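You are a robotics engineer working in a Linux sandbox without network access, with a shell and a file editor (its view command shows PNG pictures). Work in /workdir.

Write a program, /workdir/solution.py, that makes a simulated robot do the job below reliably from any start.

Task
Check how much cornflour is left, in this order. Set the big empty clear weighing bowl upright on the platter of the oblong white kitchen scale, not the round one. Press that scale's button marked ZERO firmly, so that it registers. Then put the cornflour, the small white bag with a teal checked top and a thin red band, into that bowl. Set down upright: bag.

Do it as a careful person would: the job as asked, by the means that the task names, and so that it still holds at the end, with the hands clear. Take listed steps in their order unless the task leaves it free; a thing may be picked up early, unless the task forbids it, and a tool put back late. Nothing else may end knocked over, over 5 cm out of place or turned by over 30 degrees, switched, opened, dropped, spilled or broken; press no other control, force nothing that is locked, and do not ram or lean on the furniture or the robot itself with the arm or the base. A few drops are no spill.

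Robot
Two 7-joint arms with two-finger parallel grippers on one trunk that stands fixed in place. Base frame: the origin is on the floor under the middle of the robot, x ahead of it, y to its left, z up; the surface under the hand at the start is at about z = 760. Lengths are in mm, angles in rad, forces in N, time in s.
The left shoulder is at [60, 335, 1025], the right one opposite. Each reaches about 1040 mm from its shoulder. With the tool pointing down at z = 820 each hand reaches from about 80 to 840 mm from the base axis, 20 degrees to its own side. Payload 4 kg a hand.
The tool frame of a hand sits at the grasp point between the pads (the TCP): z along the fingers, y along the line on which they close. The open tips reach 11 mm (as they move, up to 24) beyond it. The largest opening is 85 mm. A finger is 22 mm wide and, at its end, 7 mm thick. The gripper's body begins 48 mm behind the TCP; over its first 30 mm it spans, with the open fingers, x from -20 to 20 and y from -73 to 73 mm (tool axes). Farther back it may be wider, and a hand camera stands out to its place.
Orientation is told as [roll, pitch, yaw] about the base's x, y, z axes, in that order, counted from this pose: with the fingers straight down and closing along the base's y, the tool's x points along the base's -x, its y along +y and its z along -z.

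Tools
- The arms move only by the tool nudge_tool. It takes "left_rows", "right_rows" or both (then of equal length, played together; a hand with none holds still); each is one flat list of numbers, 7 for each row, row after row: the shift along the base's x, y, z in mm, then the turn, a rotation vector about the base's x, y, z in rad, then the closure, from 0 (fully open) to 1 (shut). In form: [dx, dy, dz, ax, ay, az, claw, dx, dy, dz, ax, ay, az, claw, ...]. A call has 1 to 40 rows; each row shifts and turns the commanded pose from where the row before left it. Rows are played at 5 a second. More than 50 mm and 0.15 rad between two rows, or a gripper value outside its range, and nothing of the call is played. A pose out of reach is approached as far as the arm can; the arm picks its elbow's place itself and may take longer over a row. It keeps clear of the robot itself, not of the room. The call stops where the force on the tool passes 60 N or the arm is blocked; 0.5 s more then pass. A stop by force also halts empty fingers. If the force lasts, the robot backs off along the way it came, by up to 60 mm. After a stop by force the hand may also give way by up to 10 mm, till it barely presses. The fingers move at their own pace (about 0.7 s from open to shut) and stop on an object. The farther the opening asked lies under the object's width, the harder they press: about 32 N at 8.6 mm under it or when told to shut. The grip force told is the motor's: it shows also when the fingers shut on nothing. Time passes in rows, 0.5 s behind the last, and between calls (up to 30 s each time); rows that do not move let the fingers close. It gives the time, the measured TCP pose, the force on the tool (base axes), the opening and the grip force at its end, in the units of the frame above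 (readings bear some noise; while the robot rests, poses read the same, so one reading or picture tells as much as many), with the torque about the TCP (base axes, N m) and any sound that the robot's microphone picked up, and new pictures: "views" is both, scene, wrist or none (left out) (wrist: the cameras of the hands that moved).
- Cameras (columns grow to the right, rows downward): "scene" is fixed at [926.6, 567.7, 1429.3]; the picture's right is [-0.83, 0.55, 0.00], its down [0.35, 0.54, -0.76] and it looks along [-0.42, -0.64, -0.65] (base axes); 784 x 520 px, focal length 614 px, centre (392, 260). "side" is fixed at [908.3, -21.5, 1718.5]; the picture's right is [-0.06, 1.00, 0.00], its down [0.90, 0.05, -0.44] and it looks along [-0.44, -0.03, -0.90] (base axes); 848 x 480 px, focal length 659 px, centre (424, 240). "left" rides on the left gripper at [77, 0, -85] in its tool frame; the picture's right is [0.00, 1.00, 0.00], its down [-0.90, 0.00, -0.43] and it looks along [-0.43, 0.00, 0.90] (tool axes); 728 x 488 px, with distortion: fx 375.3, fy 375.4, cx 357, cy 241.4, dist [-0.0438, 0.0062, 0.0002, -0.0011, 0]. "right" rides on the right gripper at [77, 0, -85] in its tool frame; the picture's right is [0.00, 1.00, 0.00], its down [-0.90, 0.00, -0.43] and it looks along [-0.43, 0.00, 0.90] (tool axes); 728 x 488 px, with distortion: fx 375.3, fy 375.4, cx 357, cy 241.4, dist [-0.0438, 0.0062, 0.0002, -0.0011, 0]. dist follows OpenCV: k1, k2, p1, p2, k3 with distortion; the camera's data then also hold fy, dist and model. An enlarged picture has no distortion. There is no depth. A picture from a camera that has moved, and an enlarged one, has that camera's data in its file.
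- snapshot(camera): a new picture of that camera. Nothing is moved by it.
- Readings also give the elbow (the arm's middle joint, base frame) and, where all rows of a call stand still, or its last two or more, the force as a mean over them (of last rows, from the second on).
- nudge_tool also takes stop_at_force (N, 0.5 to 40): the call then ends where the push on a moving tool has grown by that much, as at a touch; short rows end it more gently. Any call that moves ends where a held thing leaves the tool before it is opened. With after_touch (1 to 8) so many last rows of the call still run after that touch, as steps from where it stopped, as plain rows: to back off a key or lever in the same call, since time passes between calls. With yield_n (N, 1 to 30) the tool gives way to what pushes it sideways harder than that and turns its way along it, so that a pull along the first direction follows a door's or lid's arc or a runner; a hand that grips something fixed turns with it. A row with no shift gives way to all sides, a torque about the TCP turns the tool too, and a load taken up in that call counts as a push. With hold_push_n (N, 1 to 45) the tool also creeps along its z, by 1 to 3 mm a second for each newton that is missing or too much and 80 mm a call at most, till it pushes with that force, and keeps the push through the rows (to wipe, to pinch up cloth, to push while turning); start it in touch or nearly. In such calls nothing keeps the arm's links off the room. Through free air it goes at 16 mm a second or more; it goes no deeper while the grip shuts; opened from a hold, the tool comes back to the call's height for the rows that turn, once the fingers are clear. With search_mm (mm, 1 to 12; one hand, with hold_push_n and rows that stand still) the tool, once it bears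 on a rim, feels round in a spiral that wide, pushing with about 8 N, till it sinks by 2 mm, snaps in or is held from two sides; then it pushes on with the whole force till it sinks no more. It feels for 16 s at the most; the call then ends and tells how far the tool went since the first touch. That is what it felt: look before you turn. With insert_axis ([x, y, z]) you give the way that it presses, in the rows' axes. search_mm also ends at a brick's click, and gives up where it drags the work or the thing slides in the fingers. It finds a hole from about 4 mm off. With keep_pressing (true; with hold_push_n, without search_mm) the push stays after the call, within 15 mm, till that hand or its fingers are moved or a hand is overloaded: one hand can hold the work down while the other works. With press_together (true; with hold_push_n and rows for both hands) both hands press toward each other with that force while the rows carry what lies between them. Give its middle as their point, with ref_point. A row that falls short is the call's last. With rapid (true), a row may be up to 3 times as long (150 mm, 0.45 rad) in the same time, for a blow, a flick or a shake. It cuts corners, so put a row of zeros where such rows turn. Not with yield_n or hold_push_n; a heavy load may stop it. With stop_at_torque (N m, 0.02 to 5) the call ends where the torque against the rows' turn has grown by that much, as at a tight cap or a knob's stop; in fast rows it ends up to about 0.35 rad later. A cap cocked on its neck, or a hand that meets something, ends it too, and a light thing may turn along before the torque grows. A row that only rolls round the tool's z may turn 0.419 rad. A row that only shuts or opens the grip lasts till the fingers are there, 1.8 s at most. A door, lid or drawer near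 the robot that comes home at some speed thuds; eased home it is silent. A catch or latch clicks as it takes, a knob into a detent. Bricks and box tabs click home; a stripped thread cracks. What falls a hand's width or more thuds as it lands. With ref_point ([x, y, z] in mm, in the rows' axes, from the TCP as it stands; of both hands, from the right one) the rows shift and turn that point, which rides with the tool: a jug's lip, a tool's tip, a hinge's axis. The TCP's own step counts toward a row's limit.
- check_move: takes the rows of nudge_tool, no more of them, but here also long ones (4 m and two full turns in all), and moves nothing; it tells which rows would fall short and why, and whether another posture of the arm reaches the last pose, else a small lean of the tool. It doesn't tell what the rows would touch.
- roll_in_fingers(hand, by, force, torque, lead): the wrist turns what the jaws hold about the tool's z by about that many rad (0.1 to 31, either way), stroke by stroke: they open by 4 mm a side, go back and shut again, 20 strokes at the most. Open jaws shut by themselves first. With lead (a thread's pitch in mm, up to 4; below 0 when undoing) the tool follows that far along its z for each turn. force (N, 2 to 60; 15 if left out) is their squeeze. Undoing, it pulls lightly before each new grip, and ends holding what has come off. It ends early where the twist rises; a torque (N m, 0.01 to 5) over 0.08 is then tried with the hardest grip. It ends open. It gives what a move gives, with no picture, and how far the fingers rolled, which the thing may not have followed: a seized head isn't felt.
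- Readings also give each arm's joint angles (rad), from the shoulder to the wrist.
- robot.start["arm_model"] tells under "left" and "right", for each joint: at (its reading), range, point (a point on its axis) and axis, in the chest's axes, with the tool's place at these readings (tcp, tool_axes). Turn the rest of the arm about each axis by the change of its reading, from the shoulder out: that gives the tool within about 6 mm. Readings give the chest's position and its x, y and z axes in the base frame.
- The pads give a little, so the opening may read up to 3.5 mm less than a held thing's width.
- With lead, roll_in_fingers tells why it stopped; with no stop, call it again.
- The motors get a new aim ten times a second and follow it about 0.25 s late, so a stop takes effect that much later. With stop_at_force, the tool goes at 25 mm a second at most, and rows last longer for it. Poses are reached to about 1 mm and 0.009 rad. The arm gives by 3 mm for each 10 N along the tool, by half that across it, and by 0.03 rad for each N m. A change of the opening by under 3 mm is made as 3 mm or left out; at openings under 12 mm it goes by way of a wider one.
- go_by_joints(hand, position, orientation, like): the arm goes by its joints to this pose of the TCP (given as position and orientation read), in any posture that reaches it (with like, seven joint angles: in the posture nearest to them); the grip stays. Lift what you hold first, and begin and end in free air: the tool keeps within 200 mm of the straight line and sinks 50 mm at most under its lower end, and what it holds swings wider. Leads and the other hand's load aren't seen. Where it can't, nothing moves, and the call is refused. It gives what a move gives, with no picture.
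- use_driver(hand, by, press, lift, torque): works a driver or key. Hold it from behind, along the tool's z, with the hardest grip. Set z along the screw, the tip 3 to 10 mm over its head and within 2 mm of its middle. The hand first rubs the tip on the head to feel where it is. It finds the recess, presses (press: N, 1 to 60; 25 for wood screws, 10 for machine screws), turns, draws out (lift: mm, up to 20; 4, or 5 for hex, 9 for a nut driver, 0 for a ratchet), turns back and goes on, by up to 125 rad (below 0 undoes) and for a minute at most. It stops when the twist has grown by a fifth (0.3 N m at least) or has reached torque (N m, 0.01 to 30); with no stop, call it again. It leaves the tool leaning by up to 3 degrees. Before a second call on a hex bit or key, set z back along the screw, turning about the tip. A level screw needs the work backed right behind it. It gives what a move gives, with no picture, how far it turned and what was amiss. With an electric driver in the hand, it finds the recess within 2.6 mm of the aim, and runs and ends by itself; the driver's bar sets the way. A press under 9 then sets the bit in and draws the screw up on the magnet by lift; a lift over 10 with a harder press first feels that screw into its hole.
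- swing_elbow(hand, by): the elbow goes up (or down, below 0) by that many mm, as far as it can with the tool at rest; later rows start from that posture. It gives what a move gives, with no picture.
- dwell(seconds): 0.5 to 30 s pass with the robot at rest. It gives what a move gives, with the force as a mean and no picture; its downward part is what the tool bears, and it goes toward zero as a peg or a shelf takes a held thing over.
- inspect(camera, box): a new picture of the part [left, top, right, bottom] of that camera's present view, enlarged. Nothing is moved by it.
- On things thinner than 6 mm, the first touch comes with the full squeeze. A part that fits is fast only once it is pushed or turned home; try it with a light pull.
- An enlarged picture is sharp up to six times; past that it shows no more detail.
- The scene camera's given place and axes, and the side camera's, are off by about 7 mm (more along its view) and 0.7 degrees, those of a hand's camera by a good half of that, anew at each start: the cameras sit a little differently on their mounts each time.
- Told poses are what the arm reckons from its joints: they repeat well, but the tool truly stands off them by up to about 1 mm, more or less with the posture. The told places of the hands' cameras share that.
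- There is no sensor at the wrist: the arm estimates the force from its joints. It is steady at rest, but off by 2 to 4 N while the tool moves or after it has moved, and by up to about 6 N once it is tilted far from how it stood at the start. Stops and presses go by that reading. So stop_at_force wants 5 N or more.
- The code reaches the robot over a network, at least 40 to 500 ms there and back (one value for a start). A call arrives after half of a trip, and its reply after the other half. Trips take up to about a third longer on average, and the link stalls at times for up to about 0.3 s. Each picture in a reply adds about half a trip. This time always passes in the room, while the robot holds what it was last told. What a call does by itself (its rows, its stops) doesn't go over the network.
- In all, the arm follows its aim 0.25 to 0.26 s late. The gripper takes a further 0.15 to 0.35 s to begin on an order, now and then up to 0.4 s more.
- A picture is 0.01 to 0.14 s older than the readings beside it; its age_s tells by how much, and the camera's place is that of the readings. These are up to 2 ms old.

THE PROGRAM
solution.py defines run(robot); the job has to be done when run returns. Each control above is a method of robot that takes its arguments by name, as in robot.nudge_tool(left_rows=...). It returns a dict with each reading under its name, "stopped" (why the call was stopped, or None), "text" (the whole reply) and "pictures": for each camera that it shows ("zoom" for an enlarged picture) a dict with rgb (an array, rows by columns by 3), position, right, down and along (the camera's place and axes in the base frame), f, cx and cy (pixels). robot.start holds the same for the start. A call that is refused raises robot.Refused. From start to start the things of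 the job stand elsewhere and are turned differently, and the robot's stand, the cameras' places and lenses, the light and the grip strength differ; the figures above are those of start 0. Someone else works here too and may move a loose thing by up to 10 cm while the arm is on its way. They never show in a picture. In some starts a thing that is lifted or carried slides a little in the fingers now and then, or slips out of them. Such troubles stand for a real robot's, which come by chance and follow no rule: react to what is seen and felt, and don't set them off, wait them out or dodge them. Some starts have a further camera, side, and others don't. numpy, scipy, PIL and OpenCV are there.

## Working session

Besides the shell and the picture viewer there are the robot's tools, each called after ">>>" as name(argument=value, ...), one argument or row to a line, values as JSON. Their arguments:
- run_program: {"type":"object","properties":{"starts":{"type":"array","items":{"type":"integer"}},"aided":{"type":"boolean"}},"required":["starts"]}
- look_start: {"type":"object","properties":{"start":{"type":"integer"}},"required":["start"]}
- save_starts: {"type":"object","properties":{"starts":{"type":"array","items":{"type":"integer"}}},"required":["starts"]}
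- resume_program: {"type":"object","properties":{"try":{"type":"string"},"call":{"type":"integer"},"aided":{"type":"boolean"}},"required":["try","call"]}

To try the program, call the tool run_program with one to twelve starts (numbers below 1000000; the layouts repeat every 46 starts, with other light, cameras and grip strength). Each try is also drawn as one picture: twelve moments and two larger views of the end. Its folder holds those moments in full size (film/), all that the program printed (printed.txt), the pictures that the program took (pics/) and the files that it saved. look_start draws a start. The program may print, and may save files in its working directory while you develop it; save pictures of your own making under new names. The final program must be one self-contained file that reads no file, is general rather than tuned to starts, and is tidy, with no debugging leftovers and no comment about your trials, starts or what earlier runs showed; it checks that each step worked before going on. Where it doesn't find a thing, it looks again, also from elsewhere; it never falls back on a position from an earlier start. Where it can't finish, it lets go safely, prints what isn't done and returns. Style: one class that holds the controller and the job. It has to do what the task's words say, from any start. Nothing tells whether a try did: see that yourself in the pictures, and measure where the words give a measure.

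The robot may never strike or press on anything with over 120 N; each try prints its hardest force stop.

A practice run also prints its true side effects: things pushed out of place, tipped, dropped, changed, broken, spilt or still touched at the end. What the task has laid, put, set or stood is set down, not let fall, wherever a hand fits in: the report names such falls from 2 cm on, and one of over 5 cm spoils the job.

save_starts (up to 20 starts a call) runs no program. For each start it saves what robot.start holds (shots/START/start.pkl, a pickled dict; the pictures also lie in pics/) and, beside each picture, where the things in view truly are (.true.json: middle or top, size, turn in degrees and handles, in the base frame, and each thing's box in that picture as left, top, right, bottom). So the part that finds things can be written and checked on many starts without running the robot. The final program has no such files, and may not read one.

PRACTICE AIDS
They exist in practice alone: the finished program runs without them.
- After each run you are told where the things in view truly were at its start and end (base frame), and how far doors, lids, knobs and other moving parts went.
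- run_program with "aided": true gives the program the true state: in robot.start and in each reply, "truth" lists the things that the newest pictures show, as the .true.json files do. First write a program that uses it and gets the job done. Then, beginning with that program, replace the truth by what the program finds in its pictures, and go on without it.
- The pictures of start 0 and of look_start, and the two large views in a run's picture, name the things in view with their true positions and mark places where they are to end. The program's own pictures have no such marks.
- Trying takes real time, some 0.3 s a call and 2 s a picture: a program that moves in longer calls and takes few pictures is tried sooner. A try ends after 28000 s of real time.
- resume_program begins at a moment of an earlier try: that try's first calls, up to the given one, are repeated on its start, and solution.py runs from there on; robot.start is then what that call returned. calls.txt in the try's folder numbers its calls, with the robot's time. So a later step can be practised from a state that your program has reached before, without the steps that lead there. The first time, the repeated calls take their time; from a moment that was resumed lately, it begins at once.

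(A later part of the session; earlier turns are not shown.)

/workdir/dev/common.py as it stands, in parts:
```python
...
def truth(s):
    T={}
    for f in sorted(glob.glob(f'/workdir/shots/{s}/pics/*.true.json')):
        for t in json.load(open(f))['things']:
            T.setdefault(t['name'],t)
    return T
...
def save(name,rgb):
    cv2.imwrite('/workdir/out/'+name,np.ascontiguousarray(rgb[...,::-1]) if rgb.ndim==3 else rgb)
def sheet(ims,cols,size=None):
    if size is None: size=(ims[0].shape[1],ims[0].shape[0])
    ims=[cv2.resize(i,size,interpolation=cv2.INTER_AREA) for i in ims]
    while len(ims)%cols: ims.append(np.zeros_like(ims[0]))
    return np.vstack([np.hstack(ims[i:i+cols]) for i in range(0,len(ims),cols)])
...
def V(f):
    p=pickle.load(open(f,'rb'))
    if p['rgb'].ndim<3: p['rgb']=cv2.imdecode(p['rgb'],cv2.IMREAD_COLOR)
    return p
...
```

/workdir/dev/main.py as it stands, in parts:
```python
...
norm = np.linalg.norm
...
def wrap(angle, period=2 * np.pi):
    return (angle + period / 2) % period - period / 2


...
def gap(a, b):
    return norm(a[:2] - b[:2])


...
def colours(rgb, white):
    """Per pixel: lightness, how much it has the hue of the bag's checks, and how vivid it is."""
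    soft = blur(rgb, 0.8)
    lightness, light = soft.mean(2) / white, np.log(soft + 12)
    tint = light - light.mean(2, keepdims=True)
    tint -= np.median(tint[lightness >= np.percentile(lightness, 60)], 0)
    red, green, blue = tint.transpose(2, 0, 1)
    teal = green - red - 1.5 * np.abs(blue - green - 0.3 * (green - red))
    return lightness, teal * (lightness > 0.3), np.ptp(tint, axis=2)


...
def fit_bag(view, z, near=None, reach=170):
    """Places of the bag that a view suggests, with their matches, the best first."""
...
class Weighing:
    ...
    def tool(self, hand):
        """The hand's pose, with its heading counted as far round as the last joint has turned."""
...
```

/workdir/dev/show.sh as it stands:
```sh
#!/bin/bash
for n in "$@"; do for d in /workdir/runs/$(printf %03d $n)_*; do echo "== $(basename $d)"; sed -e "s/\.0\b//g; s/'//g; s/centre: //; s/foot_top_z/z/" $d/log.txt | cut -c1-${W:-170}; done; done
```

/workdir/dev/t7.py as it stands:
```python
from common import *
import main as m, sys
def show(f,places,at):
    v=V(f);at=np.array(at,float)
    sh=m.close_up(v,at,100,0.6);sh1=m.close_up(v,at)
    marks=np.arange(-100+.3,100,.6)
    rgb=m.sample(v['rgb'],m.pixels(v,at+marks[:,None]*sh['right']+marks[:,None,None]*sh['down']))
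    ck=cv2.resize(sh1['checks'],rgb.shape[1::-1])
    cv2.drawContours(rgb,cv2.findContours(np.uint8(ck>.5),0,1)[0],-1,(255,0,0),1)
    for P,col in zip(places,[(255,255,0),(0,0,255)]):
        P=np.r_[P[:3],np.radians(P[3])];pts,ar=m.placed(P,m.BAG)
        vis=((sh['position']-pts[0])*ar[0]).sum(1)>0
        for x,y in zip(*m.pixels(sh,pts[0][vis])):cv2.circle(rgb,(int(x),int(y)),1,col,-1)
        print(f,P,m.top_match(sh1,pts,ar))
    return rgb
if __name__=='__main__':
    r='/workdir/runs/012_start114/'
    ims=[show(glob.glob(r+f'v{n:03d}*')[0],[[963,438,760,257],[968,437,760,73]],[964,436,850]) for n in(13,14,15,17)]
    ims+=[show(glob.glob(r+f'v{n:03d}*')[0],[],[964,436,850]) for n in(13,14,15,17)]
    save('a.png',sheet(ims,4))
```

View /workdir/out/a.png

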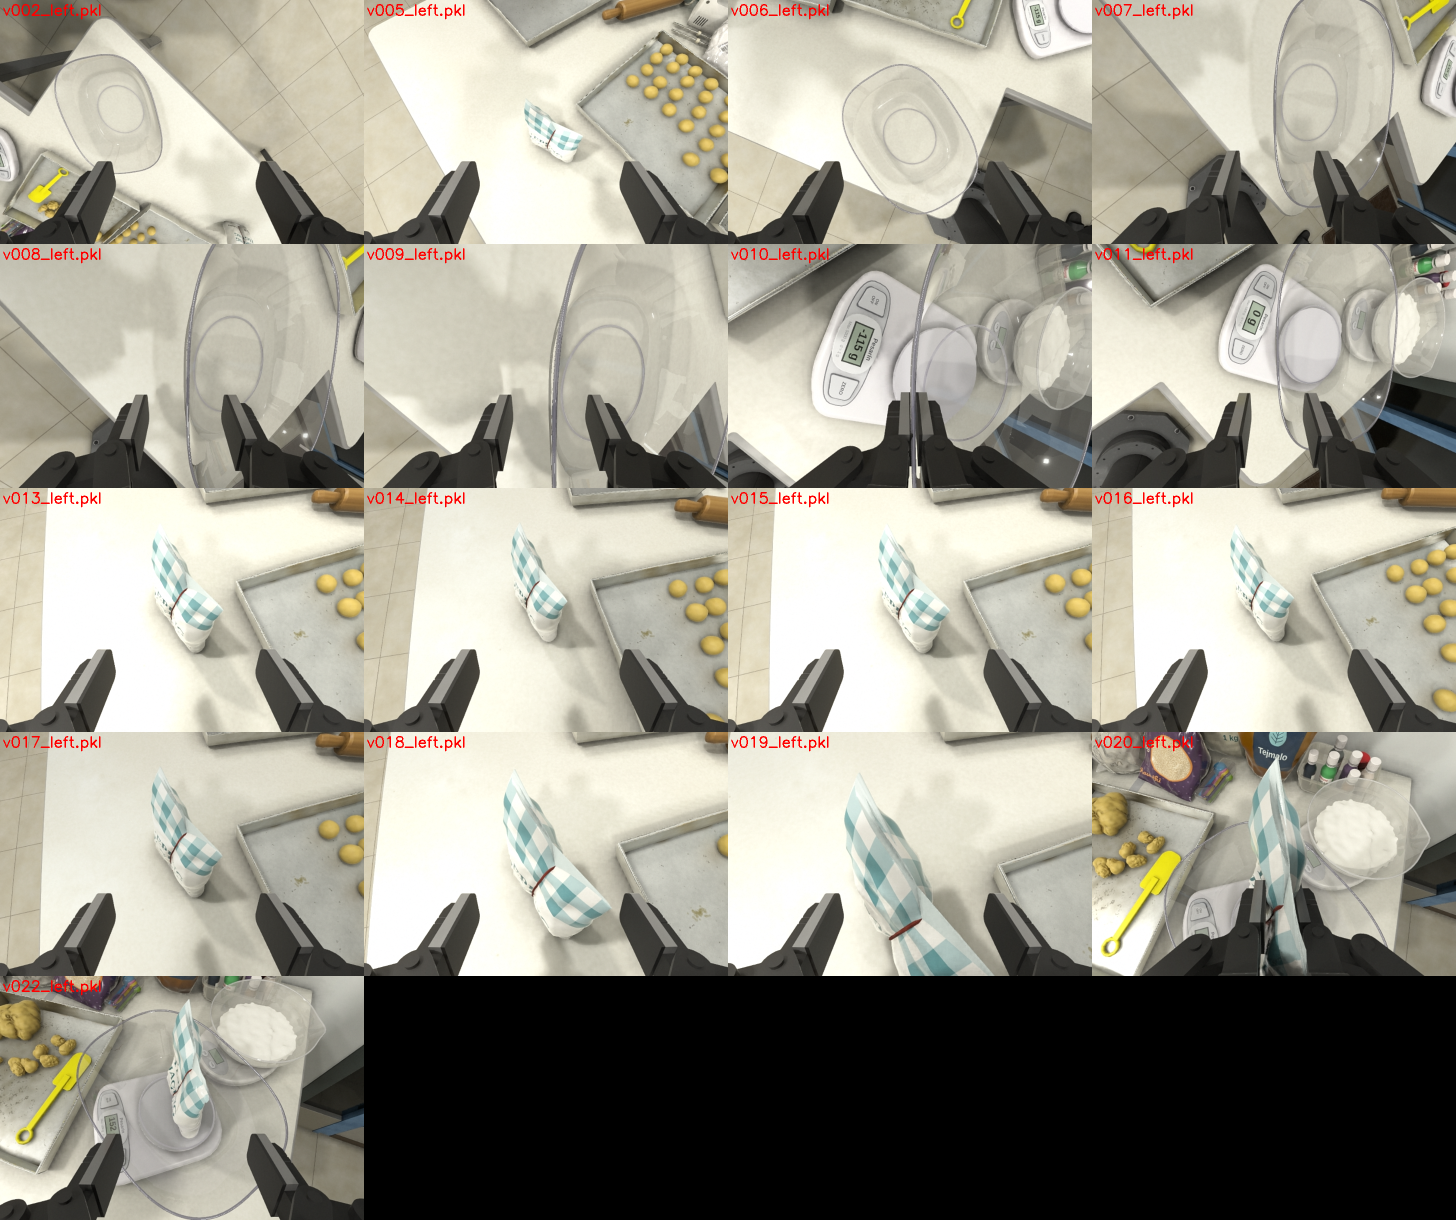

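```bash
cd /workdir/dev; ls ../runs/012_start103 | tr '\n' ' '; echo; head -c 600 ../runs/012_start103/calls.txt; python -c "
from common import *
for s in (103,104,105,108,114):
    T=truth(s%46);print(s,T['cornflour bag']['centre'],T['cornflour bag']['yaw'],T['weighing bowl']['centre'],T['scale platter']['top'])
"; cat ../runs/012_start103/printed.txt | head
```

```text
calls.txt film film.png log.txt pics printed.txt solution.py v000_scene.pkl v001_right.pkl v002_left.pkl v003_side.pkl v004_right.pkl v005_left.pkl v006_left.pkl v007_right.pkl v008_right.pkl v009_right.pkl v010_right.pkl v011_right.pkl v012_right.pkl v013_right.pkl v014_right.pkl v015_left.pkl v016_left.pkl v017_left.pkl v018_left.pkl v019_scene.pkl v020_left.pkl 
1 9.3 s nudge_tool
2 9.5 s check_move
3 15.7 s nudge_tool
4 16.0 s snapshot
5 21.4 s nudge_tool
6 21.6 s check_move
7 25.0 s nudge_tool
8 25.2 s snapshot
9 27.1 s check_move
10 29.6 s nudge_tool
11 29.9 s snapshot
12 34.3 s nudge_tool
13 34.5 s check_move
14 41.4 s nudge_tool
15 41.6 s snapshot
16 43.4 s nudge_tool
17 43.6 s snapshot
18 46.0 s nudge_tool
19 46.2 s check_move
20 48.1 s nudge_tool
21 48.3 s snapshot
22 50.9 s nudge_tool
23 51.1 s snapshot
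24 52.7 s nudge_tool
25 53.0 s snapshot
26 55.2 s nudge_tool
27 56.8 s nudge_tool
28 61.1 s nudge_tool
29 61.3 s snapshot
30 62.7 s nudge_tool103 [731.0, 367.0, 822.0] -179.0 [547.0, 116.0, 793.0] [665.0, -286.0, 800.0]
104 [381.0, 768.0, 822.0] 133.0 [292.0, 339.0, 793.0] [672.0, 218.0, 800.0]
105 [854.0, 327.0, 822.0] -35.0 [564.0, 118.0, 793.0] [665.0, -286.0, 800.0]
108 [383.0, 320.0, 822.0] -10.0 [423.0, -92.0, 793.0] [772.0, -332.0, 800.0]
114 [964.0, 434.0, 822.0] -103.0 [563.0, 122.0, 793.0] [665.0, -286.0, 800.0]
Done: the cornflour stands in the bowl on the zeroed scale.
```

```bash
cd /workdir/dev; cat > t9.py <<'E'
from common import *
import main as m, re, sys
from t7 import show
rad=np.radians
END={100:None,101:None,102:(660,-286),103:(666,-294),104:(667,210),105:(668,-279),106:(659,-299),107:(699,-327),108:(790,-331),109:(700,-326),110:(663,-292),111:(697,-328),112:(675,222),113:(662,211),114:(674,-304)}
def cases(pat='01[12]'):
    for d in sorted(glob.glob(f'/workdir/runs/{pat}_*')):
        s=int(d.split('start')[1]);t=truth(s%46)['cornflour bag'];T=np.r_[t['centre'][:2],760,rad(t['yaw'])]
        for l in open(d+'/log.txt'):
            g=re.match(r'\s+bag (\w+)#(\d+) \(\(\[(-?\d+),(-?\d+),(\d+),',l)
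            if g and g[1] in('left','right') and int(g[2])>3:
                f=glob.glob(d+'/v%03d*'%int(g[2]))[0]
                if g[5]=='760':yield s,f,T
                elif END.get(s):yield s,f,np.r_[END[s],804,np.nan]
if __name__=='__main__':
    last=None
    for s,f,T in cases():
        v=V(f);fits=m.fit_bag(v,T[2],T)
        if s!=last:print(f'\n{s}',end=' ');last=s
        if not fits:print('none',end=' | ');continue
        P,q=fits[0];d=np.linalg.norm(v['position']-T[:3]-[0,0,90])
        print(f'{q:.2f} e{m.gap(P,T):.0f}'+(f' y{np.degrees(m.wrap(P[3]-T[3])):.0f}' if T[2]==760 else ' END'),end=' | ')
E
python t9.py; python - <<'E'
import re
s=open('/workdir/dev/main.py').read()
s=s.replace("""    tint -= np.median(tint[lightness >= np.percentile(lightness, 60)], 0)
""","""    unclipped = np.where(soft.max(2) < 246, lightness, 0)
    tint -= np.median(tint[unclipped >= np.percentile(unclipped, 75)], 0)
""")
open('/workdir/dev/main.py','w').write(s)
E
echo; python t9.py
```

```text
100 0.88 e3 y-1 | 0.86 e4 y3 | 0.85 e2 y2 | 0.77 e5 y-1 | 
101 0.91 e5 y-2 | 0.88 e1 y-0 | 0.86 e2 y-0 | 0.76 e27 y177 | 
102 0.86 e1 y2 | 0.88 e4 y1 | 0.88 e2 y0 | 0.87 e1 y-0 | 0.82 e40 END | 
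103 0.90 e2 y-1 | 0.87 e3 y-0 | 0.85 e2 y-1 | 0.81 e1 y-2 | 0.85 e23 END | 
104 0.92 e5 y-1 | 0.88 e4 y1 | 0.87 e3 y1 | 0.78 e6 y7 | 0.87 e3 END | 
105 0.88 e3 y-2 | 0.85 e4 y1 | 0.85 e2 y0 | 0.84 e1 y-5 | 0.81 e11 END | 
106 0.90 e4 y-0 | 0.88 e3 y1 | 0.86 e3 y1 | 0.81 e7 y-0 | 0.82 e4 END | 
107 0.92 e2 y-2 | 0.87 e2 y-2 | 0.87 e1 y-0 | 0.83 e3 y-1 | 0.83 e4 END | 
108 0.86 e3 y-2 | 0.89 e1 y-1 | 0.86 e1 y-2 | 0.72 e2 y-3 | 0.87 e5 END | 
109 0.89 e2 y-0 | 0.89 e3 y-0 | 0.86 e3 y-1 | 0.80 e5 y-3 | 0.82 e3 END | 
110 0.88 e4 y1 | 0.88 e4 y-0 | 0.84 e5 y-1 | 0.82 e6 y-3 | 0.83 e6 END | 
111 0.92 e3 y-2 | 0.91 e2 y0 | 0.89 e2 y-0 | 0.83 e9 y-2 | 0.83 e6 END | 
112 0.84 e2 y-1 | 0.85 e2 y2 | 0.87 e2 y1 | 0.77 e9 y-6 | 0.81 e5 END | 
113 0.91 e2 y-2 | 0.89 e1 y-1 | 0.87 e1 y-2 | 0.78 e5 y-2 | 0.84 e4 END | 
114 0.84 e4 y-0 | 0.68 e5 y176 | 0.89 e4 y-0 | 0.73 e5 y177 | 0.82 e5 y0 | 0.91 e4 y-0 | 0.85 e4 y0 | 0.83 e5 y-0 | 0.84 e6 END | 

100 0.89 e3 y-2 | 0.87 e4 y2 | 0.84 e2 y2 | 0.85 e2 y3 | 
101 0.91 e5 y-2 | 0.88 e1 y0 | 0.86 e2 y-0 | 0.81 e4 y1 | 
102 0.87 e1 y2 | 0.89 e3 y0 | 0.88 e2 y0 | 0.87 e1 y1 | 0.82 e7 END | 
103 0.90 e2 y-1 | 0.87 e2 y-0 | 0.85 e2 y-1 | 0.81 e0 y-2 | 0.84 e25 END | 
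104 0.92 e5 y-0 | 0.88 e4 y1 | 0.87 e3 y1 | 0.82 e4 y2 | 0.85 e3 END | 
105 0.88 e3 y-2 | 0.85 e3 y1 | 0.85 e1 y0 | 0.86 e1 y-2 | 0.80 e11 END | 
106 0.90 e5 y0 | 0.89 e3 y1 | 0.87 e4 y0 | 0.83 e7 y1 | 0.82 e4 END | 
107 0.92 e2 y-2 | 0.87 e2 y-2 | 0.86 e1 y-0 | 0.83 e4 y0 | 0.83 e5 END | 
108 0.86 e3 y-2 | 0.90 e0 y-1 | 0.86 e1 y-2 | 0.77 e2 y-3 | 0.77 e5 END | 
109 0.91 e3 y-0 | 0.89 e3 y-1 | 0.87 e3 y-1 | 0.80 e6 y-3 | 0.82 e3 END | 
110 0.88 e4 y1 | 0.88 e4 y0 | 0.84 e5 y-1 | 0.83 e6 y-3 | 0.83 e6 END | 
111 0.92 e3 y-2 | 0.92 e2 y1 | 0.89 e2 y-0 | 0.83 e9 y-2 | 0.85 e6 END | 
112 0.84 e3 y-1 | 0.84 e2 y1 | 0.88 e2 y1 | 0.77 e7 y-6 | 0.81 e5 END | 
113 0.91 e2 y-2 | 0.89 e1 y-1 | 0.87 e1 y-2 | 0.80 e3 y-4 | 0.84 e4 END | 
114 0.81 e4 y2 | 0.82 e3 y-0 | 0.88 e3 y-1 | 0.83 e3 y-1 | 0.85 e3 y-0 | 0.91 e4 y1 | 0.82 e3 y-0 | 0.82 e5 y0 | 0.85 e6 END | 
```

```bash
cd /workdir/dev; cat > t10.py <<'E'
from t9 import *
import io,contextlib
ims=[]
for s,f,T in cases():
    if T[2]==804:
        P,q=m.fit_bag(V(f),804,T)[0]
        with contextlib.redirect_stdout(io.StringIO()):im=show(f,[],T[:3]+[0,0,90])
        cv2.putText(im,f'{s} {q:.2f}',(5,20),0,.6,(255,0,0),2);ims.append(im)
save('a.png',sheet(ims,5,(290,290)))
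E
python t10.py
```

```text
(no output)
```

View /workdir/out/a.png

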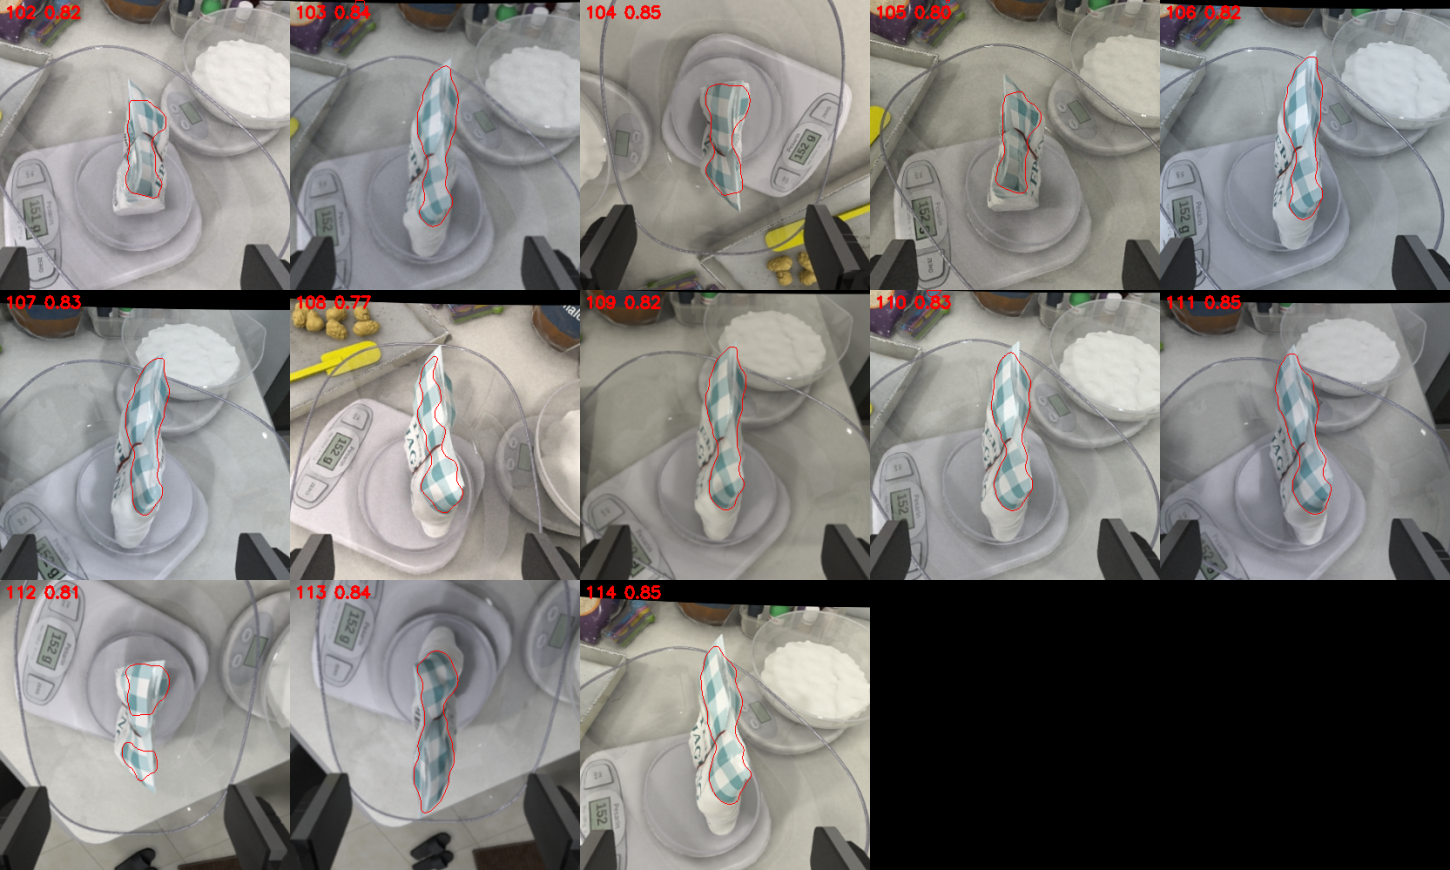

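```bash
cd /workdir; cat dev/main.py dev/dbg.py > solution.py; cat > dev/odd.sh <<'E'
#!/bin/bash
for n in "$@"; do for d in /workdir/runs/$(printf %03d $n)_*; do echo "== $(basename $d): $(grep -E "NOT SEEN|GONE|SHORT|HEARD|grip .* (1.0|0.87) |stand_up" $d/log.txt | grep -vE "SHORT \w+ \[-?[0-2],-?[0-2],-[4-7],|HEARD click" | sed -E 's/ +/ /g; s/stopped in row [0-9]+ \(\w+ hand\): the force on the tool.*/touch/; s/move SHORT//; s/grip //' | cut -c1-110 | tr '\n' ';') $(tail -1 $d/log.txt | sed -E 's/ +/ /g'| cut -c1-70)"; done; done
E
bash dev/odd.sh 12 | head -3
```

```text
== 012_start103:  43 close_in GONE; 53 sight NOT SEEN bowl; 55 right 1.0 w 3.5 f 29.7; 67  right [1,0,4,0,0,0] touch; 102 left 0.87 w 14.3 f 12.9;  bag left#20 (([688,-301,804,322],0.85),([662,-289,804,168],0.83)) 0.2
== 012_start104:  52 left 1.0 w 3.2 f 31.5; 64  left [0,0,5,0,0,0] touch; 95 left 0.87 w 15.1 f 17.3;  bag left#17 (([670,212,804,73],0.87)) 0.1s
== 012_start105:  41 left 1.0 w 3.1 f 31.8; 54  left [1,-1,5,0,0,0] touch; 93 left 0.87 w 14.0 f 12.2;  bag left#18 (([675,-288,804,347],0.81),([691,-315,804,309],0.73)) 0.2
```

>>> run_program(
  starts=[115,116,117,118,119,120,121,122,123,124,125,126],
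)

```text
start 115: the program ran to its end; ended at 111 s after 56 calls; force stops 0; side effects: none; picture: runs/013_start115/film.png
truly, at the start (base frame, mm): weighing bowl middle [472.0, 50.0, 793.0], turned 41.0 degrees; scale platter top [665.0, -356.0, 800.0], turned -135.0 degrees; scale zero button middle [639.0, -255.0, 787.0], slid to -0.0 (shut 0.0, open 2.0); cornflour bag middle [792.0, 335.0, 822.0], turned -120.0 degrees; scale bowl top [472.0, 50.0, 764.0], turned 41.0 degrees; kitchen scale middle [672.0, -324.0, 780.0], turned 171.0 degrees; scale power button middle [726.0, -269.0, 787.0], slid to -0.0 (shut 0.0, open 2.0); round scale tare button middle [720.0, -445.0, 782.0], slid to -0.0 (shut 0.0, open 2.0); round scale power button middle [746.0, -445.0, 782.0], slid to -0.0 (shut 0.0, open 2.0)
truly, at the end (base frame, mm): weighing bowl middle [665.0, -355.0, 833.0], turned 14.0 degrees; scale platter top [665.0, -356.0, 800.0], turned -135.0 degrees; scale zero button middle [639.0, -255.0, 787.0], slid to -0.0 (shut 0.0, open 2.0); cornflour bag middle [662.0, -360.0, 866.0]; scale bowl top [665.0, -355.0, 804.0], turned 14.0 degrees
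truly, parts that move: scale zero button slides from 0 (shut) to 2 (open) mm: -0 at the start, -0 to 1.5 on the way, -0 at the end; scale power button slides from 0 (shut) to 2 (open) mm: -0 at the start, -0 to -0 on the way, -0 at the end; round scale tare button slides from 0 (shut) to 2 (open) mm: -0 at the start, -0 to -0 on the way, -0 at the end; round scale power button slides from 0 (shut) to 2 (open) mm: -0 at the start, -0 to -0 on the way, -0 at the end
Done: the cornflour stands in the bowl on the zeroed scale.

start 116: the program ran to its end; ended at 101 s after 53 calls; force stops 0; side effects: none; picture: runs/013_start116/film.png
truly, at the start (base frame, mm): weighing bowl middle [254.0, 526.0, 793.0], turned 95.0 degrees; scale platter top [672.0, 218.0, 800.0], turned -90.0 degrees; scale zero button middle [582.0, 271.0, 787.0], slid to -0.0 (shut 0.0, open 2.0); cornflour bag middle [422.0, 556.0, 822.0], turned -70.0 degrees; scale bowl top [254.0, 526.0, 764.0], turned 95.0 degrees; dough ball middle [582.0, 694.0, 773.0]; dough piece middle [651.0, 579.0, 770.0]; dough ball middle [624.0, 697.0, 774.0]; dough ball middle [564.0, 747.0, 773.0]; dough piece middle [655.0, 520.0, 772.0]; work tray middle [658.0, 519.0, 774.0], turned -86.0 degrees; dough piece middle [667.0, 503.0, 773.0]; dough ball middle [612.0, 744.0, 774.0]; dough ball middle [670.0, 701.0, 773.0]; dough piece middle [697.0, 500.0, 772.0]; dough piece middle [687.0, 474.0, 771.0]
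truly, at the end (base frame, mm): weighing bowl middle [674.0, 216.0, 833.0], turned 58.0 degrees; scale platter top [672.0, 218.0, 800.0], turned -90.0 degrees; scale zero button middle [583.0, 271.0, 787.0], slid to -0.0 (shut 0.0, open 2.0); cornflour bag middle [682.0, 217.0, 866.0]; scale bowl top [674.0, 216.0, 804.0], turned 58.0 degrees; dough ball middle [582.0, 694.0, 773.0]; dough ball middle [564.0, 747.0, 773.0]; dough ball middle [624.0, 697.0, 774.0]; dough ball middle [612.0, 744.0, 774.0]; dough piece middle [651.0, 579.0, 770.0]; dough piece middle [655.0, 520.0, 772.0]; work tray middle [658.0, 519.0, 774.0], turned -86.0 degrees; dough ball middle [611.0, 795.0, 772.0]
truly, parts that move: scale zero button slides from 0 (shut) to 2 (open) mm: -0 at the start, -0 to 1.5 on the way, -0 at the end; scale power button slides from 0 (shut) to 2 (open) mm: -0 at the start, -0 to -0 on the way, -0 at the end; round scale tare button slides from 0 (shut) to 2 (open) mm: -0 at the start, -0 to -0 on the way, -0 at the end; round scale power button slides from 0 (shut) to 2 (open) mm: -0 at the start, -0 to -0 on the way, -0 at the end
Done: the cornflour stands in the bowl on the zeroed scale.

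start 117: the program ran to its end; ended at 133 s after 69 calls; force stops 0; side effects: none; picture: runs/013_start117/film.png
truly, at the start (base frame, mm): weighing bowl middle [525.0, 101.0, 793.0], turned -95.0 degrees; scale platter top [665.0, -286.0, 800.0], turned -135.0 degrees; scale zero button middle [639.0, -184.0, 787.0], slid to -0.0 (shut 0.0, open 2.0); cornflour bag middle [766.0, 374.0, 822.0], turned 43.0 degrees; scale bowl top [525.0, 101.0, 764.0], turned -95.0 degrees; kitchen scale middle [672.0, -253.0, 780.0], turned 171.0 degrees; scale power button middle [726.0, -198.0, 787.0], slid to -0.0 (shut 0.0, open 2.0)
truly, at the end (base frame, mm): weighing bowl middle [661.0, -288.0, 833.0], turned -163.0 degrees; scale platter top [665.0, -286.0, 800.0], turned -135.0 degrees; scale zero button middle [639.0, -184.0, 787.0], slid to -0.0 (shut 0.0, open 2.0); cornflour bag middle [660.0, -275.0, 866.0]; scale bowl top [661.0, -288.0, 804.0], turned -163.0 degrees
truly, parts that move: scale zero button slides from 0 (shut) to 2 (open) mm: -0 at the start, -0 to 1.5 on the way, -0 at the end; scale power button slides from 0 (shut) to 2 (open) mm: -0 at the start, -0 to -0 on the way, -0 at the end; round scale tare button slides from 0 (shut) to 2 (open) mm: -0 at the start, -0 to -0 on the way, -0 at the end; round scale power button slides from 0 (shut) to 2 (open) mm: -0 at the start, -0 to -0 on the way, -0 at the end
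Done: the cornflour stands in the bowl on the zeroed scale.

start 118: the program ran to its end; ended at 119 s after 62 calls; force stops 0; side effects: none; picture: runs/013_start118/film.png
truly, at the start (base frame, mm): weighing bowl middle [371.0, -37.0, 793.0], turned -21.0 degrees; scale platter top [722.0, -282.0, 800.0], turned -90.0 degrees; scale zero button middle [632.0, -228.0, 787.0], slid to -0.0 (shut 0.0, open 2.0); cornflour bag middle [385.0, 297.0, 822.0], turned -32.0 degrees; scale bowl top [371.0, -37.0, 764.0], turned -21.0 degrees; dough ball middle [614.0, 248.0, 773.0]; dough ball middle [632.0, 194.0, 773.0]; dough ball middle [674.0, 197.0, 774.0]; dough ball middle [661.0, 245.0, 774.0]; dough ball middle [661.0, 295.0, 772.0]; dough ball middle [704.0, 248.0, 772.0]; dough ball middle [720.0, 201.0, 773.0]; dough ball middle [661.0, 339.0, 774.0]; tray of dough balls middle [666.0, 326.0, 774.0], turned -87.0 degrees; dough piece middle [701.0, 79.0, 770.0]; dough ball middle [707.0, 297.0, 773.0]
truly, at the end (base frame, mm): weighing bowl middle [727.0, -290.0, 833.0], turned 62.0 degrees; scale platter top [722.0, -282.0, 800.0], turned -90.0 degrees; scale zero button middle [632.0, -228.0, 787.0], slid to -0.0 (shut 0.0, open 2.0); cornflour bag middle [739.0, -282.0, 866.0]; scale bowl top [727.0, -290.0, 804.0], turned 62.0 degrees
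truly, parts that move: scale zero button slides from 0 (shut) to 2 (open) mm: -0 at the start, -0 to 1.5 on the way, -0 at the end; scale power button slides from 0 (shut) to 2 (open) mm: -0 at the start, -0 to -0 on the way, -0 at the end; round scale tare button slides from 0 (shut) to 2 (open) mm: -0 at the start, -0 to -0 on the way, -0 at the end; round scale power button slides from 0 (shut) to 2 (open) mm: -0 at the start, -0 to -0 on the way, -0 at the end
Done: the cornflour stands in the bowl on the zeroed scale.

start 119: the program ran to its end; ended at 128 s after 56 calls; force stops 0; side effects: none; picture: runs/013_start119/film.png
truly, at the start (base frame, mm): weighing bowl middle [573.0, 88.0, 793.0], turned 50.0 degrees; scale platter top [665.0, -286.0, 800.0], turned -135.0 degrees; scale zero button middle [639.0, -184.0, 787.0], slid to -0.0 (shut 0.0, open 2.0); cornflour bag middle [796.0, 326.0, 822.0], turned 74.0 degrees; scale bowl top [573.0, 88.0, 764.0], turned 50.0 degrees; kitchen scale middle [672.0, -253.0, 780.0], turned 171.0 degrees; scale power button middle [726.0, -198.0, 787.0], slid to -0.0 (shut 0.0, open 2.0); round scale tare button middle [720.0, -375.0, 782.0], slid to -0.0 (shut 0.0, open 2.0); round scale power button middle [746.0, -374.0, 782.0], slid to -0.0 (shut 0.0, open 2.0); flour bowl middle [735.0, -463.0, 816.0], turned -130.0 degrees; round scale middle [734.0, -441.0, 774.0], turned -179.0 degrees; spatula middle [786.0, -110.0, 766.0], turned -48.0 degrees
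truly, at the end (base frame, mm): weighing bowl middle [667.0, -286.0, 833.0], turned 15.0 degrees; scale platter top [665.0, -286.0, 800.0], turned -135.0 degrees; scale zero button middle [639.0, -184.0, 787.0], slid to -0.0 (shut 0.0, open 2.0); cornflour bag middle [666.0, -270.0, 866.0]; scale bowl top [667.0, -286.0, 804.0], turned 15.0 degrees
truly, parts that move: scale zero button slides from 0 (shut) to 2 (open) mm: -0 at the start, -0 to 1.5 on the way, -0 at the end; scale power button slides from 0 (shut) to 2 (open) mm: -0 at the start, -0 to -0 on the way, -0 at the end; round scale tare button slides from 0 (shut) to 2 (open) mm: -0 at the start, -0 to -0 on the way, -0 at the end; round scale power button slides from 0 (shut) to 2 (open) mm: -0 at the start, -0 to -0 on the way, -0 at the end
Done: the cornflour stands in the bowl on the zeroed scale.

start 120: the program ran to its end; ended at 105 s after 52 calls; force stops 0; side effects: none; picture: runs/013_start120/film.png
truly, at the start (base frame, mm): weighing bowl middle [285.0, 443.0, 793.0], turned 44.0 degrees; scale platter top [672.0, 218.0, 800.0], turned -90.0 degrees; scale zero button middle [582.0, 271.0, 787.0], slid to -0.0 (shut 0.0, open 2.0); cornflour bag middle [308.0, 792.0, 822.0], turned 129.0 degrees; scale bowl top [285.0, 443.0, 764.0], turned 44.0 degrees; dough piece middle [651.0, 579.0, 770.0]; dough piece middle [655.0, 520.0, 772.0]; dough ball middle [582.0, 694.0, 773.0]; work tray middle [658.0, 519.0, 774.0], turned -86.0 degrees; dough piece middle [667.0, 503.0, 773.0]; dough ball middle [624.0, 697.0, 774.0]; dough piece middle [687.0, 474.0, 771.0]; dough piece middle [697.0, 500.0, 772.0]; spatula middle [634.0, 428.0, 766.0], turned -3.0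 degrees; dough ball middle [564.0, 747.0, 773.0]; dough ball middle [670.0, 701.0, 773.0]
truly, at the end (base frame, mm): weighing bowl middle [669.0, 216.0, 833.0], turned 59.0 degrees; scale platter top [672.0, 218.0, 800.0], turned -90.0 degrees; scale zero button middle [583.0, 271.0, 787.0], slid to -0.0 (shut 0.0, open 2.0); cornflour bag middle [662.0, 215.0, 866.0]; scale bowl top [669.0, 216.0, 804.0], turned 59.0 degrees; dough ball middle [582.0, 694.0, 773.0]; dough ball middle [564.0, 747.0, 773.0]; dough ball middle [624.0, 697.0, 774.0]; dough ball middle [612.0, 744.0, 774.0]; dough piece middle [651.0, 579.0, 770.0]; dough piece middle [655.0, 520.0, 772.0]; work tray middle [658.0, 519.0, 774.0], turned -86.0 degrees
truly, parts that move: scale zero button slides from 0 (shut) to 2 (open) mm: -0 at the start, -0 to 1.5 on the way, -0 at the end; scale power button slides from 0 (shut) to 2 (open) mm: -0 at the start, -0 to -0 on the way, -0 at the end; round scale tare button slides from 0 (shut) to 2 (open) mm: -0 at the start, -0 to -0 on the way, -0 at the end; round scale power button slides from 0 (shut) to 2 (open) mm: -0 at the start, -0 to -0 on the way, -0 at the end
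Done: the cornflour stands in the bowl on the zeroed scale.

start 121: the program ran to its end; ended at 106 s after 56 calls; force stops 0; side effects: none; picture: runs/013_start121/film.png
truly, at the start (base frame, mm): weighing bowl middle [576.0, 152.0, 793.0], turned 67.0 degrees; scale platter top [665.0, -286.0, 800.0], turned -135.0 degrees; scale zero button middle [639.0, -184.0, 787.0], slid to -0.0 (shut 0.0, open 2.0); cornflour bag middle [739.0, 330.0, 822.0], turned -140.0 degrees; scale bowl top [576.0, 152.0, 764.0], turned 67.0 degrees; kitchen scale middle [672.0, -253.0, 780.0], turned 171.0 degrees; scale power button middle [726.0, -198.0, 787.0], slid to -0.0 (shut 0.0, open 2.0)
truly, at the end (base frame, mm): weighing bowl middle [666.0, -286.0, 833.0], turned 13.0 degrees; scale platter top [665.0, -286.0, 800.0], turned -135.0 degrees; scale zero button middle [639.0, -184.0, 787.0], slid to -0.0 (shut 0.0, open 2.0); cornflour bag middle [663.0, -288.0, 866.0]; scale bowl top [666.0, -286.0, 804.0], turned 13.0 degrees
truly, parts that move: scale zero button slides from 0 (shut) to 2 (open) mm: -0 at the start, -0 to 1.5 on the way, -0 at the end; scale power button slides from 0 (shut) to 2 (open) mm: -0 at the start, -0 to -0 on the way, -0 at the end; round scale tare button slides from 0 (shut) to 2 (open) mm: -0 at the start, -0 to -0 on the way, -0 at the end; round scale power button slides from 0 (shut) to 2 (open) mm: -0 at the start, -0 to -0 on the way, -0 at the end
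Done: the cornflour stands in the bowl on the zeroed scale.

start 122: the program ran to its end; ended at 136 s after 56 calls; force stops 0; side effects: none; picture: runs/013_start122/film.png
truly, at the start (base frame, mm): weighing bowl middle [703.0, 283.0, 793.0], turned -134.0 degrees; scale platter top [700.0, -250.0, 800.0], turned -135.0 degrees; scale zero button middle [675.0, -149.0, 787.0], slid to -0.0 (shut 0.0, open 2.0); cornflour bag middle [905.0, 419.0, 822.0], turned -84.0 degrees; scale bowl top [703.0, 283.0, 764.0], turned -134.0 degrees; kitchen scale middle [707.0, -218.0, 780.0], turned 171.0 degrees; scale power button middle [761.0, -163.0, 787.0], slid to -0.0 (shut 0.0, open 2.0)
truly, at the end (base frame, mm): weighing bowl middle [701.0, -253.0, 833.0], turned -164.0 degrees; scale platter top [700.0, -250.0, 800.0], turned -135.0 degrees; scale zero button middle [675.0, -149.0, 787.0], slid to -0.0 (shut 0.0, open 2.0); cornflour bag middle [709.0, -267.0, 866.0]; scale bowl top [701.0, -253.0, 804.0], turned -164.0 degrees
truly, parts that move: scale zero button slides from 0 (shut) to 2 (open) mm: -0 at the start, -0 to 1.5 on the way, -0 at the end; scale power button slides from 0 (shut) to 2 (open) mm: -0 at the start, -0 to -0 on the way, -0 at the end; round scale tare button slides from 0 (shut) to 2 (open) mm: -0 at the start, -0 to -0 on the way, -0 at the end; round scale power button slides from 0 (shut) to 2 (open) mm: -0 at the start, -0 to -0 on the way, -0 at the end
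Done: the cornflour stands in the bowl on the zeroed scale.

start 123: the program ran to its end; ended at 113 s after 56 calls; force stops 0; side effects: none; picture: runs/013_start123/film.png
truly, at the start (base frame, mm): weighing bowl middle [651.0, 118.0, 793.0], turned -54.0 degrees; scale platter top [665.0, -356.0, 800.0], turned -135.0 degrees; scale zero button middle [639.0, -255.0, 787.0], slid to -0.0 (shut 0.0, open 2.0); cornflour bag middle [810.0, 369.0, 822.0], turned 32.0 degrees; scale bowl top [651.0, 118.0, 764.0], turned -54.0 degrees; kitchen scale middle [672.0, -324.0, 780.0], turned 171.0 degrees; scale power button middle [726.0, -269.0, 787.0], slid to -0.0 (shut 0.0, open 2.0)
truly, at the end (base frame, mm): weighing bowl middle [664.0, -360.0, 833.0], turned -164.0 degrees; scale platter top [665.0, -356.0, 800.0], turned -135.0 degrees; scale zero button middle [639.0, -255.0, 787.0], slid to -0.0 (shut 0.0, open 2.0); cornflour bag middle [666.0, -363.0, 866.0]; scale bowl top [664.0, -360.0, 804.0], turned -164.0 degrees
truly, parts that move: scale zero button slides from 0 (shut) to 2 (open) mm: -0 at the start, -0 to 1.5 on the way, -0 at the end; scale power button slides from 0 (shut) to 2 (open) mm: -0 at the start, -0 to -0 on the way, -0 at the end; round scale tare button slides from 0 (shut) to 2 (open) mm: -0 at the start, -0 to -0 on the way, -0 at the end; round scale power button slides from 0 (shut) to 2 (open) mm: -0 at the start, -0 to -0 on the way, -0 at the end
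Done: the cornflour stands in the bowl on the zeroed scale.

start 124: the program ran to its end; ended at 137 s after 69 calls; force stops 0; side effects: none; picture: runs/013_start124/film.png
truly, at the start (base frame, mm): weighing bowl middle [592.0, 117.0, 793.0], turned 80.0 degrees; scale platter top [665.0, -286.0, 800.0], turned -135.0 degrees; scale zero button middle [639.0, -184.0, 787.0], slid to -0.0 (shut 0.0, open 2.0); cornflour bag middle [803.0, 251.0, 822.0], turned 160.0 degrees; scale bowl top [592.0, 117.0, 764.0], turned 80.0 degrees; kitchen scale middle [672.0, -253.0, 780.0], turned 171.0 degrees; scale power button middle [726.0, -198.0, 787.0], slid to -0.0 (shut 0.0, open 2.0); round scale tare button middle [720.0, -375.0, 782.0], slid to -0.0 (shut 0.0, open 2.0); round scale power button middle [746.0, -374.0, 782.0], slid to -0.0 (shut 0.0, open 2.0); flour bowl middle [735.0, -463.0, 816.0], turned -130.0 degrees; round scale middle [734.0, -441.0, 774.0], turned -179.0 degrees; spatula middle [786.0, -110.0, 766.0], turned -48.0 degrees
truly, at the end (base frame, mm): weighing bowl middle [667.0, -289.0, 833.0], turned 15.0 degrees; scale platter top [665.0, -286.0, 800.0], turned -135.0 degrees; scale zero button middle [639.0, -184.0, 787.0], slid to -0.0 (shut 0.0, open 2.0); cornflour bag middle [663.0, -294.0, 866.0]; scale bowl top [667.0, -289.0, 804.0], turned 15.0 degrees
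truly, parts that move: scale zero button slides from 0 (shut) to 2 (open) mm: -0 at the start, -0 to 1.5 on the way, -0 at the end; scale power button slides from 0 (shut) to 2 (open) mm: -0 at the start, -0 to -0 on the way, -0 at the end; round scale tare button slides from 0 (shut) to 2 (open) mm: -0 at the start, -0 to -0 on the way, -0 at the end; round scale power button slides from 0 (shut) to 2 (open) mm: -0 at the start, -0 to -0 on the way, -0 at the end
Done: the cornflour stands in the bowl on the zeroed scale.

start 125: the program ran to its end; ended at 69 s after 32 calls; force stops 0; side effects: none; picture: runs/013_start125/film.png
truly, at the start (base frame, mm): weighing bowl middle [706.0, 153.0, 793.0], turned 126.0 degrees; scale platter top [735.0, -286.0, 800.0], turned -135.0 degrees; scale zero button middle [710.0, -184.0, 787.0], slid to -0.0 (shut 0.0, open 2.0); cornflour bag middle [796.0, 320.0, 822.0], turned 149.0 degrees; scale bowl top [706.0, 153.0, 764.0], turned 126.0 degrees; kitchen scale middle [743.0, -253.0, 780.0], turned 171.0 degrees
truly, at the end (base frame, mm): weighing bowl middle [737.0, -284.0, 833.0], turned 15.0 degrees; scale platter top [735.0, -286.0, 800.0], turned -135.0 degrees; scale zero button middle [710.0, -184.0, 787.0], slid to -0.0 (shut 0.0, open 2.0); cornflour bag middle [796.0, 320.0, 822.0], turned 149.0 degrees; scale bowl top [737.0, -284.0, 804.0], turned 15.0 degrees
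truly, parts that move: scale zero button slides from 0 (shut) to 2 (open) mm: -0 at the start, -0 to -0 on the way, -0 at the end; scale power button slides from 0 (shut) to 2 (open) mm: -0 at the start, -0 to -0 on the way, -0 at the end; round scale tare button slides from 0 (shut) to 2 (open) mm: -0 at the start, -0 to -0 on the way, -0 at the end; round scale power button slides from 0 (shut) to 2 (open) mm: -0 at the start, -0 to -0 on the way, -0 at the end
Stopped, as the ZERO key is out of reach. Not done: press ZERO; stand the cornflour in the bowl.

start 126: the program ran to its end; ended at 115 s after 56 calls; force stops 0; side effects: none; picture: runs/013_start126/film.png
truly, at the start (base frame, mm): weighing bowl middle [552.0, -30.0, 793.0], turned 55.0 degrees; scale platter top [665.0, -356.0, 800.0], turned -135.0 degrees; scale zero button middle [639.0, -255.0, 787.0], slid to -0.0 (shut 0.0, open 2.0); cornflour bag middle [929.0, 408.0, 822.0], turned -93.0 degrees; scale bowl top [552.0, -30.0, 764.0], turned 55.0 degrees; kitchen scale middle [672.0, -324.0, 780.0], turned 171.0 degrees; scale power button middle [726.0, -269.0, 787.0], slid to -0.0 (shut 0.0, open 2.0); round scale tare button middle [720.0, -445.0, 782.0], slid to -0.0 (shut 0.0, open 2.0); round scale power button middle [746.0, -445.0, 782.0], slid to -0.0 (shut 0.0, open 2.0); spatula middle [786.0, -181.0, 766.0], turned -48.0 degrees; flour bowl middle [735.0, -534.0, 816.0], turned -130.0 degrees; round scale middle [734.0, -512.0, 774.0], turned -179.0 degrees
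truly, at the end (base frame, mm): weighing bowl middle [664.0, -357.0, 833.0], turned 14.0 degrees; scale platter top [665.0, -356.0, 800.0], turned -135.0 degrees; scale zero button middle [639.0, -255.0, 787.0], slid to -0.0 (shut 0.0, open 2.0); cornflour bag middle [662.0, -372.0, 866.0]; scale bowl top [664.0, -357.0, 804.0], turned 14.0 degrees
truly, parts that move: scale zero button slides from 0 (shut) to 2 (open) mm: -0 at the start, -0 to 1.5 on the way, -0 at the end; scale power button slides from 0 (shut) to 2 (open) mm: -0 at the start, -0 to -0 on the way, -0 at the end; round scale tare button slides from 0 (shut) to 2 (open) mm: -0 at the start, -0 to -0 on the way, -0 at the end; round scale power button slides from 0 (shut) to 2 (open) mm: -0 at the start, -0 to -0 on the way, -0 at the end
Done: the cornflour stands in the bowl on the zeroed scale.
```

```bash
cd /workdir; bash dev/odd.sh 13 | cut -c1-330; bash dev/show.sh 13 | awk '/== 013_start125/,/== 013_start126/' | sed -n '/transfer bowl/,$p'
```

```text
== 013_start115:  45 right 1.0 w 3.6 f 30.9; 56  right [1,1,6,0,0,0] touch; 88 left 0.87 w 14.4 f 14.7;  bag left#18 (([663,-359,804,143],0.81)) 0.1s
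== 013_start116:  37 left 1.0 w 3.1 f 30.0; 51  left [0,-1,5,0,0,0] touch; 80 left 0.87 w 13.7 f 16.6;  bag left#18 (([694,244,804,55],0.84),([677,218,804,254],0.77)) 0.2s
== 013_start117:  40 sight NOT SEEN bowl; 40 close_in GONE; 68 right 1.0 w 3.1 f 30.1; 78  right [0,1,10,0,0,0] touch; 110 left 0.87 w 14.0 f 12.6; 124  left [-1,0,3,0,0,0] touch;  bag left#23 (([662,-279,804,345],0.80),([663,-279,804,344],0.79)) 0.2
== 013_start118:  44 close_in GONE; 55 right 1.0 w 3.2 f 34.7; 66  right [0,-1,20,0,0,0] touch; 97 right 0.87 w 15.2 f 16.7;  bag right#19 (([737,-282,804,256],0.83),([738,-279,804,255],0.80)) 0.
== 013_start119:  52 right 1.0 w 3.2 f 23.1; 64  right [2,0,5,0,0,1] touch; 103 left 0.87 w 14.7 f 10.6;  bag left#18 (([666,-276,804,347],0.86)) 0.1s
== 013_start120:  39 left 1.0 w 3.7 f 40.0; 50  left [0,0,5,0,-1,0] touch; 83 left 0.87 w 13.3 f 18.3;  bag left#17 (([667,217,804,71],0.83),([667,216,804,70],0.82)) 0.2s
== 013_start121:  42 right 1.0 w 3.4 f 34.3; 52  right [0,0,9,0,0,0] touch; 83 left 0.87 w 13.7 f 17.6;  bag left#18 (([688,-299,804,327],0.85),([662,-286,804,168],0.80)) 0.2
== 013_start122:  47 left 1.0 w 3.2 f 36.2; 60  left [1,-1,4,0,0,0] touch; 108 left 0.87 w 14.0 f 20.4;  bag left#18 (([709,-268,804,179],0.84)) 0.1s
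== 013_start123:  47 right 1.0 w 3.5 f 22.9; 58  right [0,0,12,0,0,0] touch; 89 left 0.87 w 14.8 f 11.0;  bag left#18 (([667,-366,804,321],0.81),([669,-368,804,320],0.80)) 0.2
== 013_start124:  42 sight NOT SEEN bowl; 42 close_in GONE; 68 sight NOT SEEN bowl; 70 right 1.0 w 3.6 f 23.8; 80  right [1,0,9,0,0,0] touch; 114 left 0.87 w 14.7 f 12.2;  bag left#23 (([697,-316,804,342],0.81),([662,-290,804,165],0.81)) 0.2
== 013_start125:  47 right 1.0 w 3.3 f 37.5; 61  right [1,0,5,0,0,0] touch;  64 reaches no right
== 013_start126:  45 right 1.0 w 3.7 f 28.2; 55  right [0,0,5,0,0,0] touch; 90 left 0.87 w 14.4 f 17.4;  bag left#18 (([660,-367,804,154],0.83)) 0.1s
  29 transfer bowl
  41  take_aim (right,[639,107,810,127,-24,15],-1.96,910.00)
        bowl right#7 ([704,150,760,127],0.56) 0.2s
        bowl right#8 ([705,150,760,126],0.35) 0.2s
        bowl right#9 ([698,148,760,130],0.26) 0.2s
  47  grip right 1 w 3.3 f 37.5
       scale right#10 ([733,-286,760,81],0.58) 0.3s
  56  set_down bowl right [713,-205,850,14,-24,15]
  61   move SHORT right [1,0,5,0,0,0] stopped in row 10 (right hand): the force on the tool change
  62   grip right 0.6 w 33.9 f 0.1
  64 transfer -> right
      bowl right#11 ([735,-284,800,15],0.52) 0.2s
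  64 press_zero
  64  reaches no right
  64  reaches no right
== 013_start126
```

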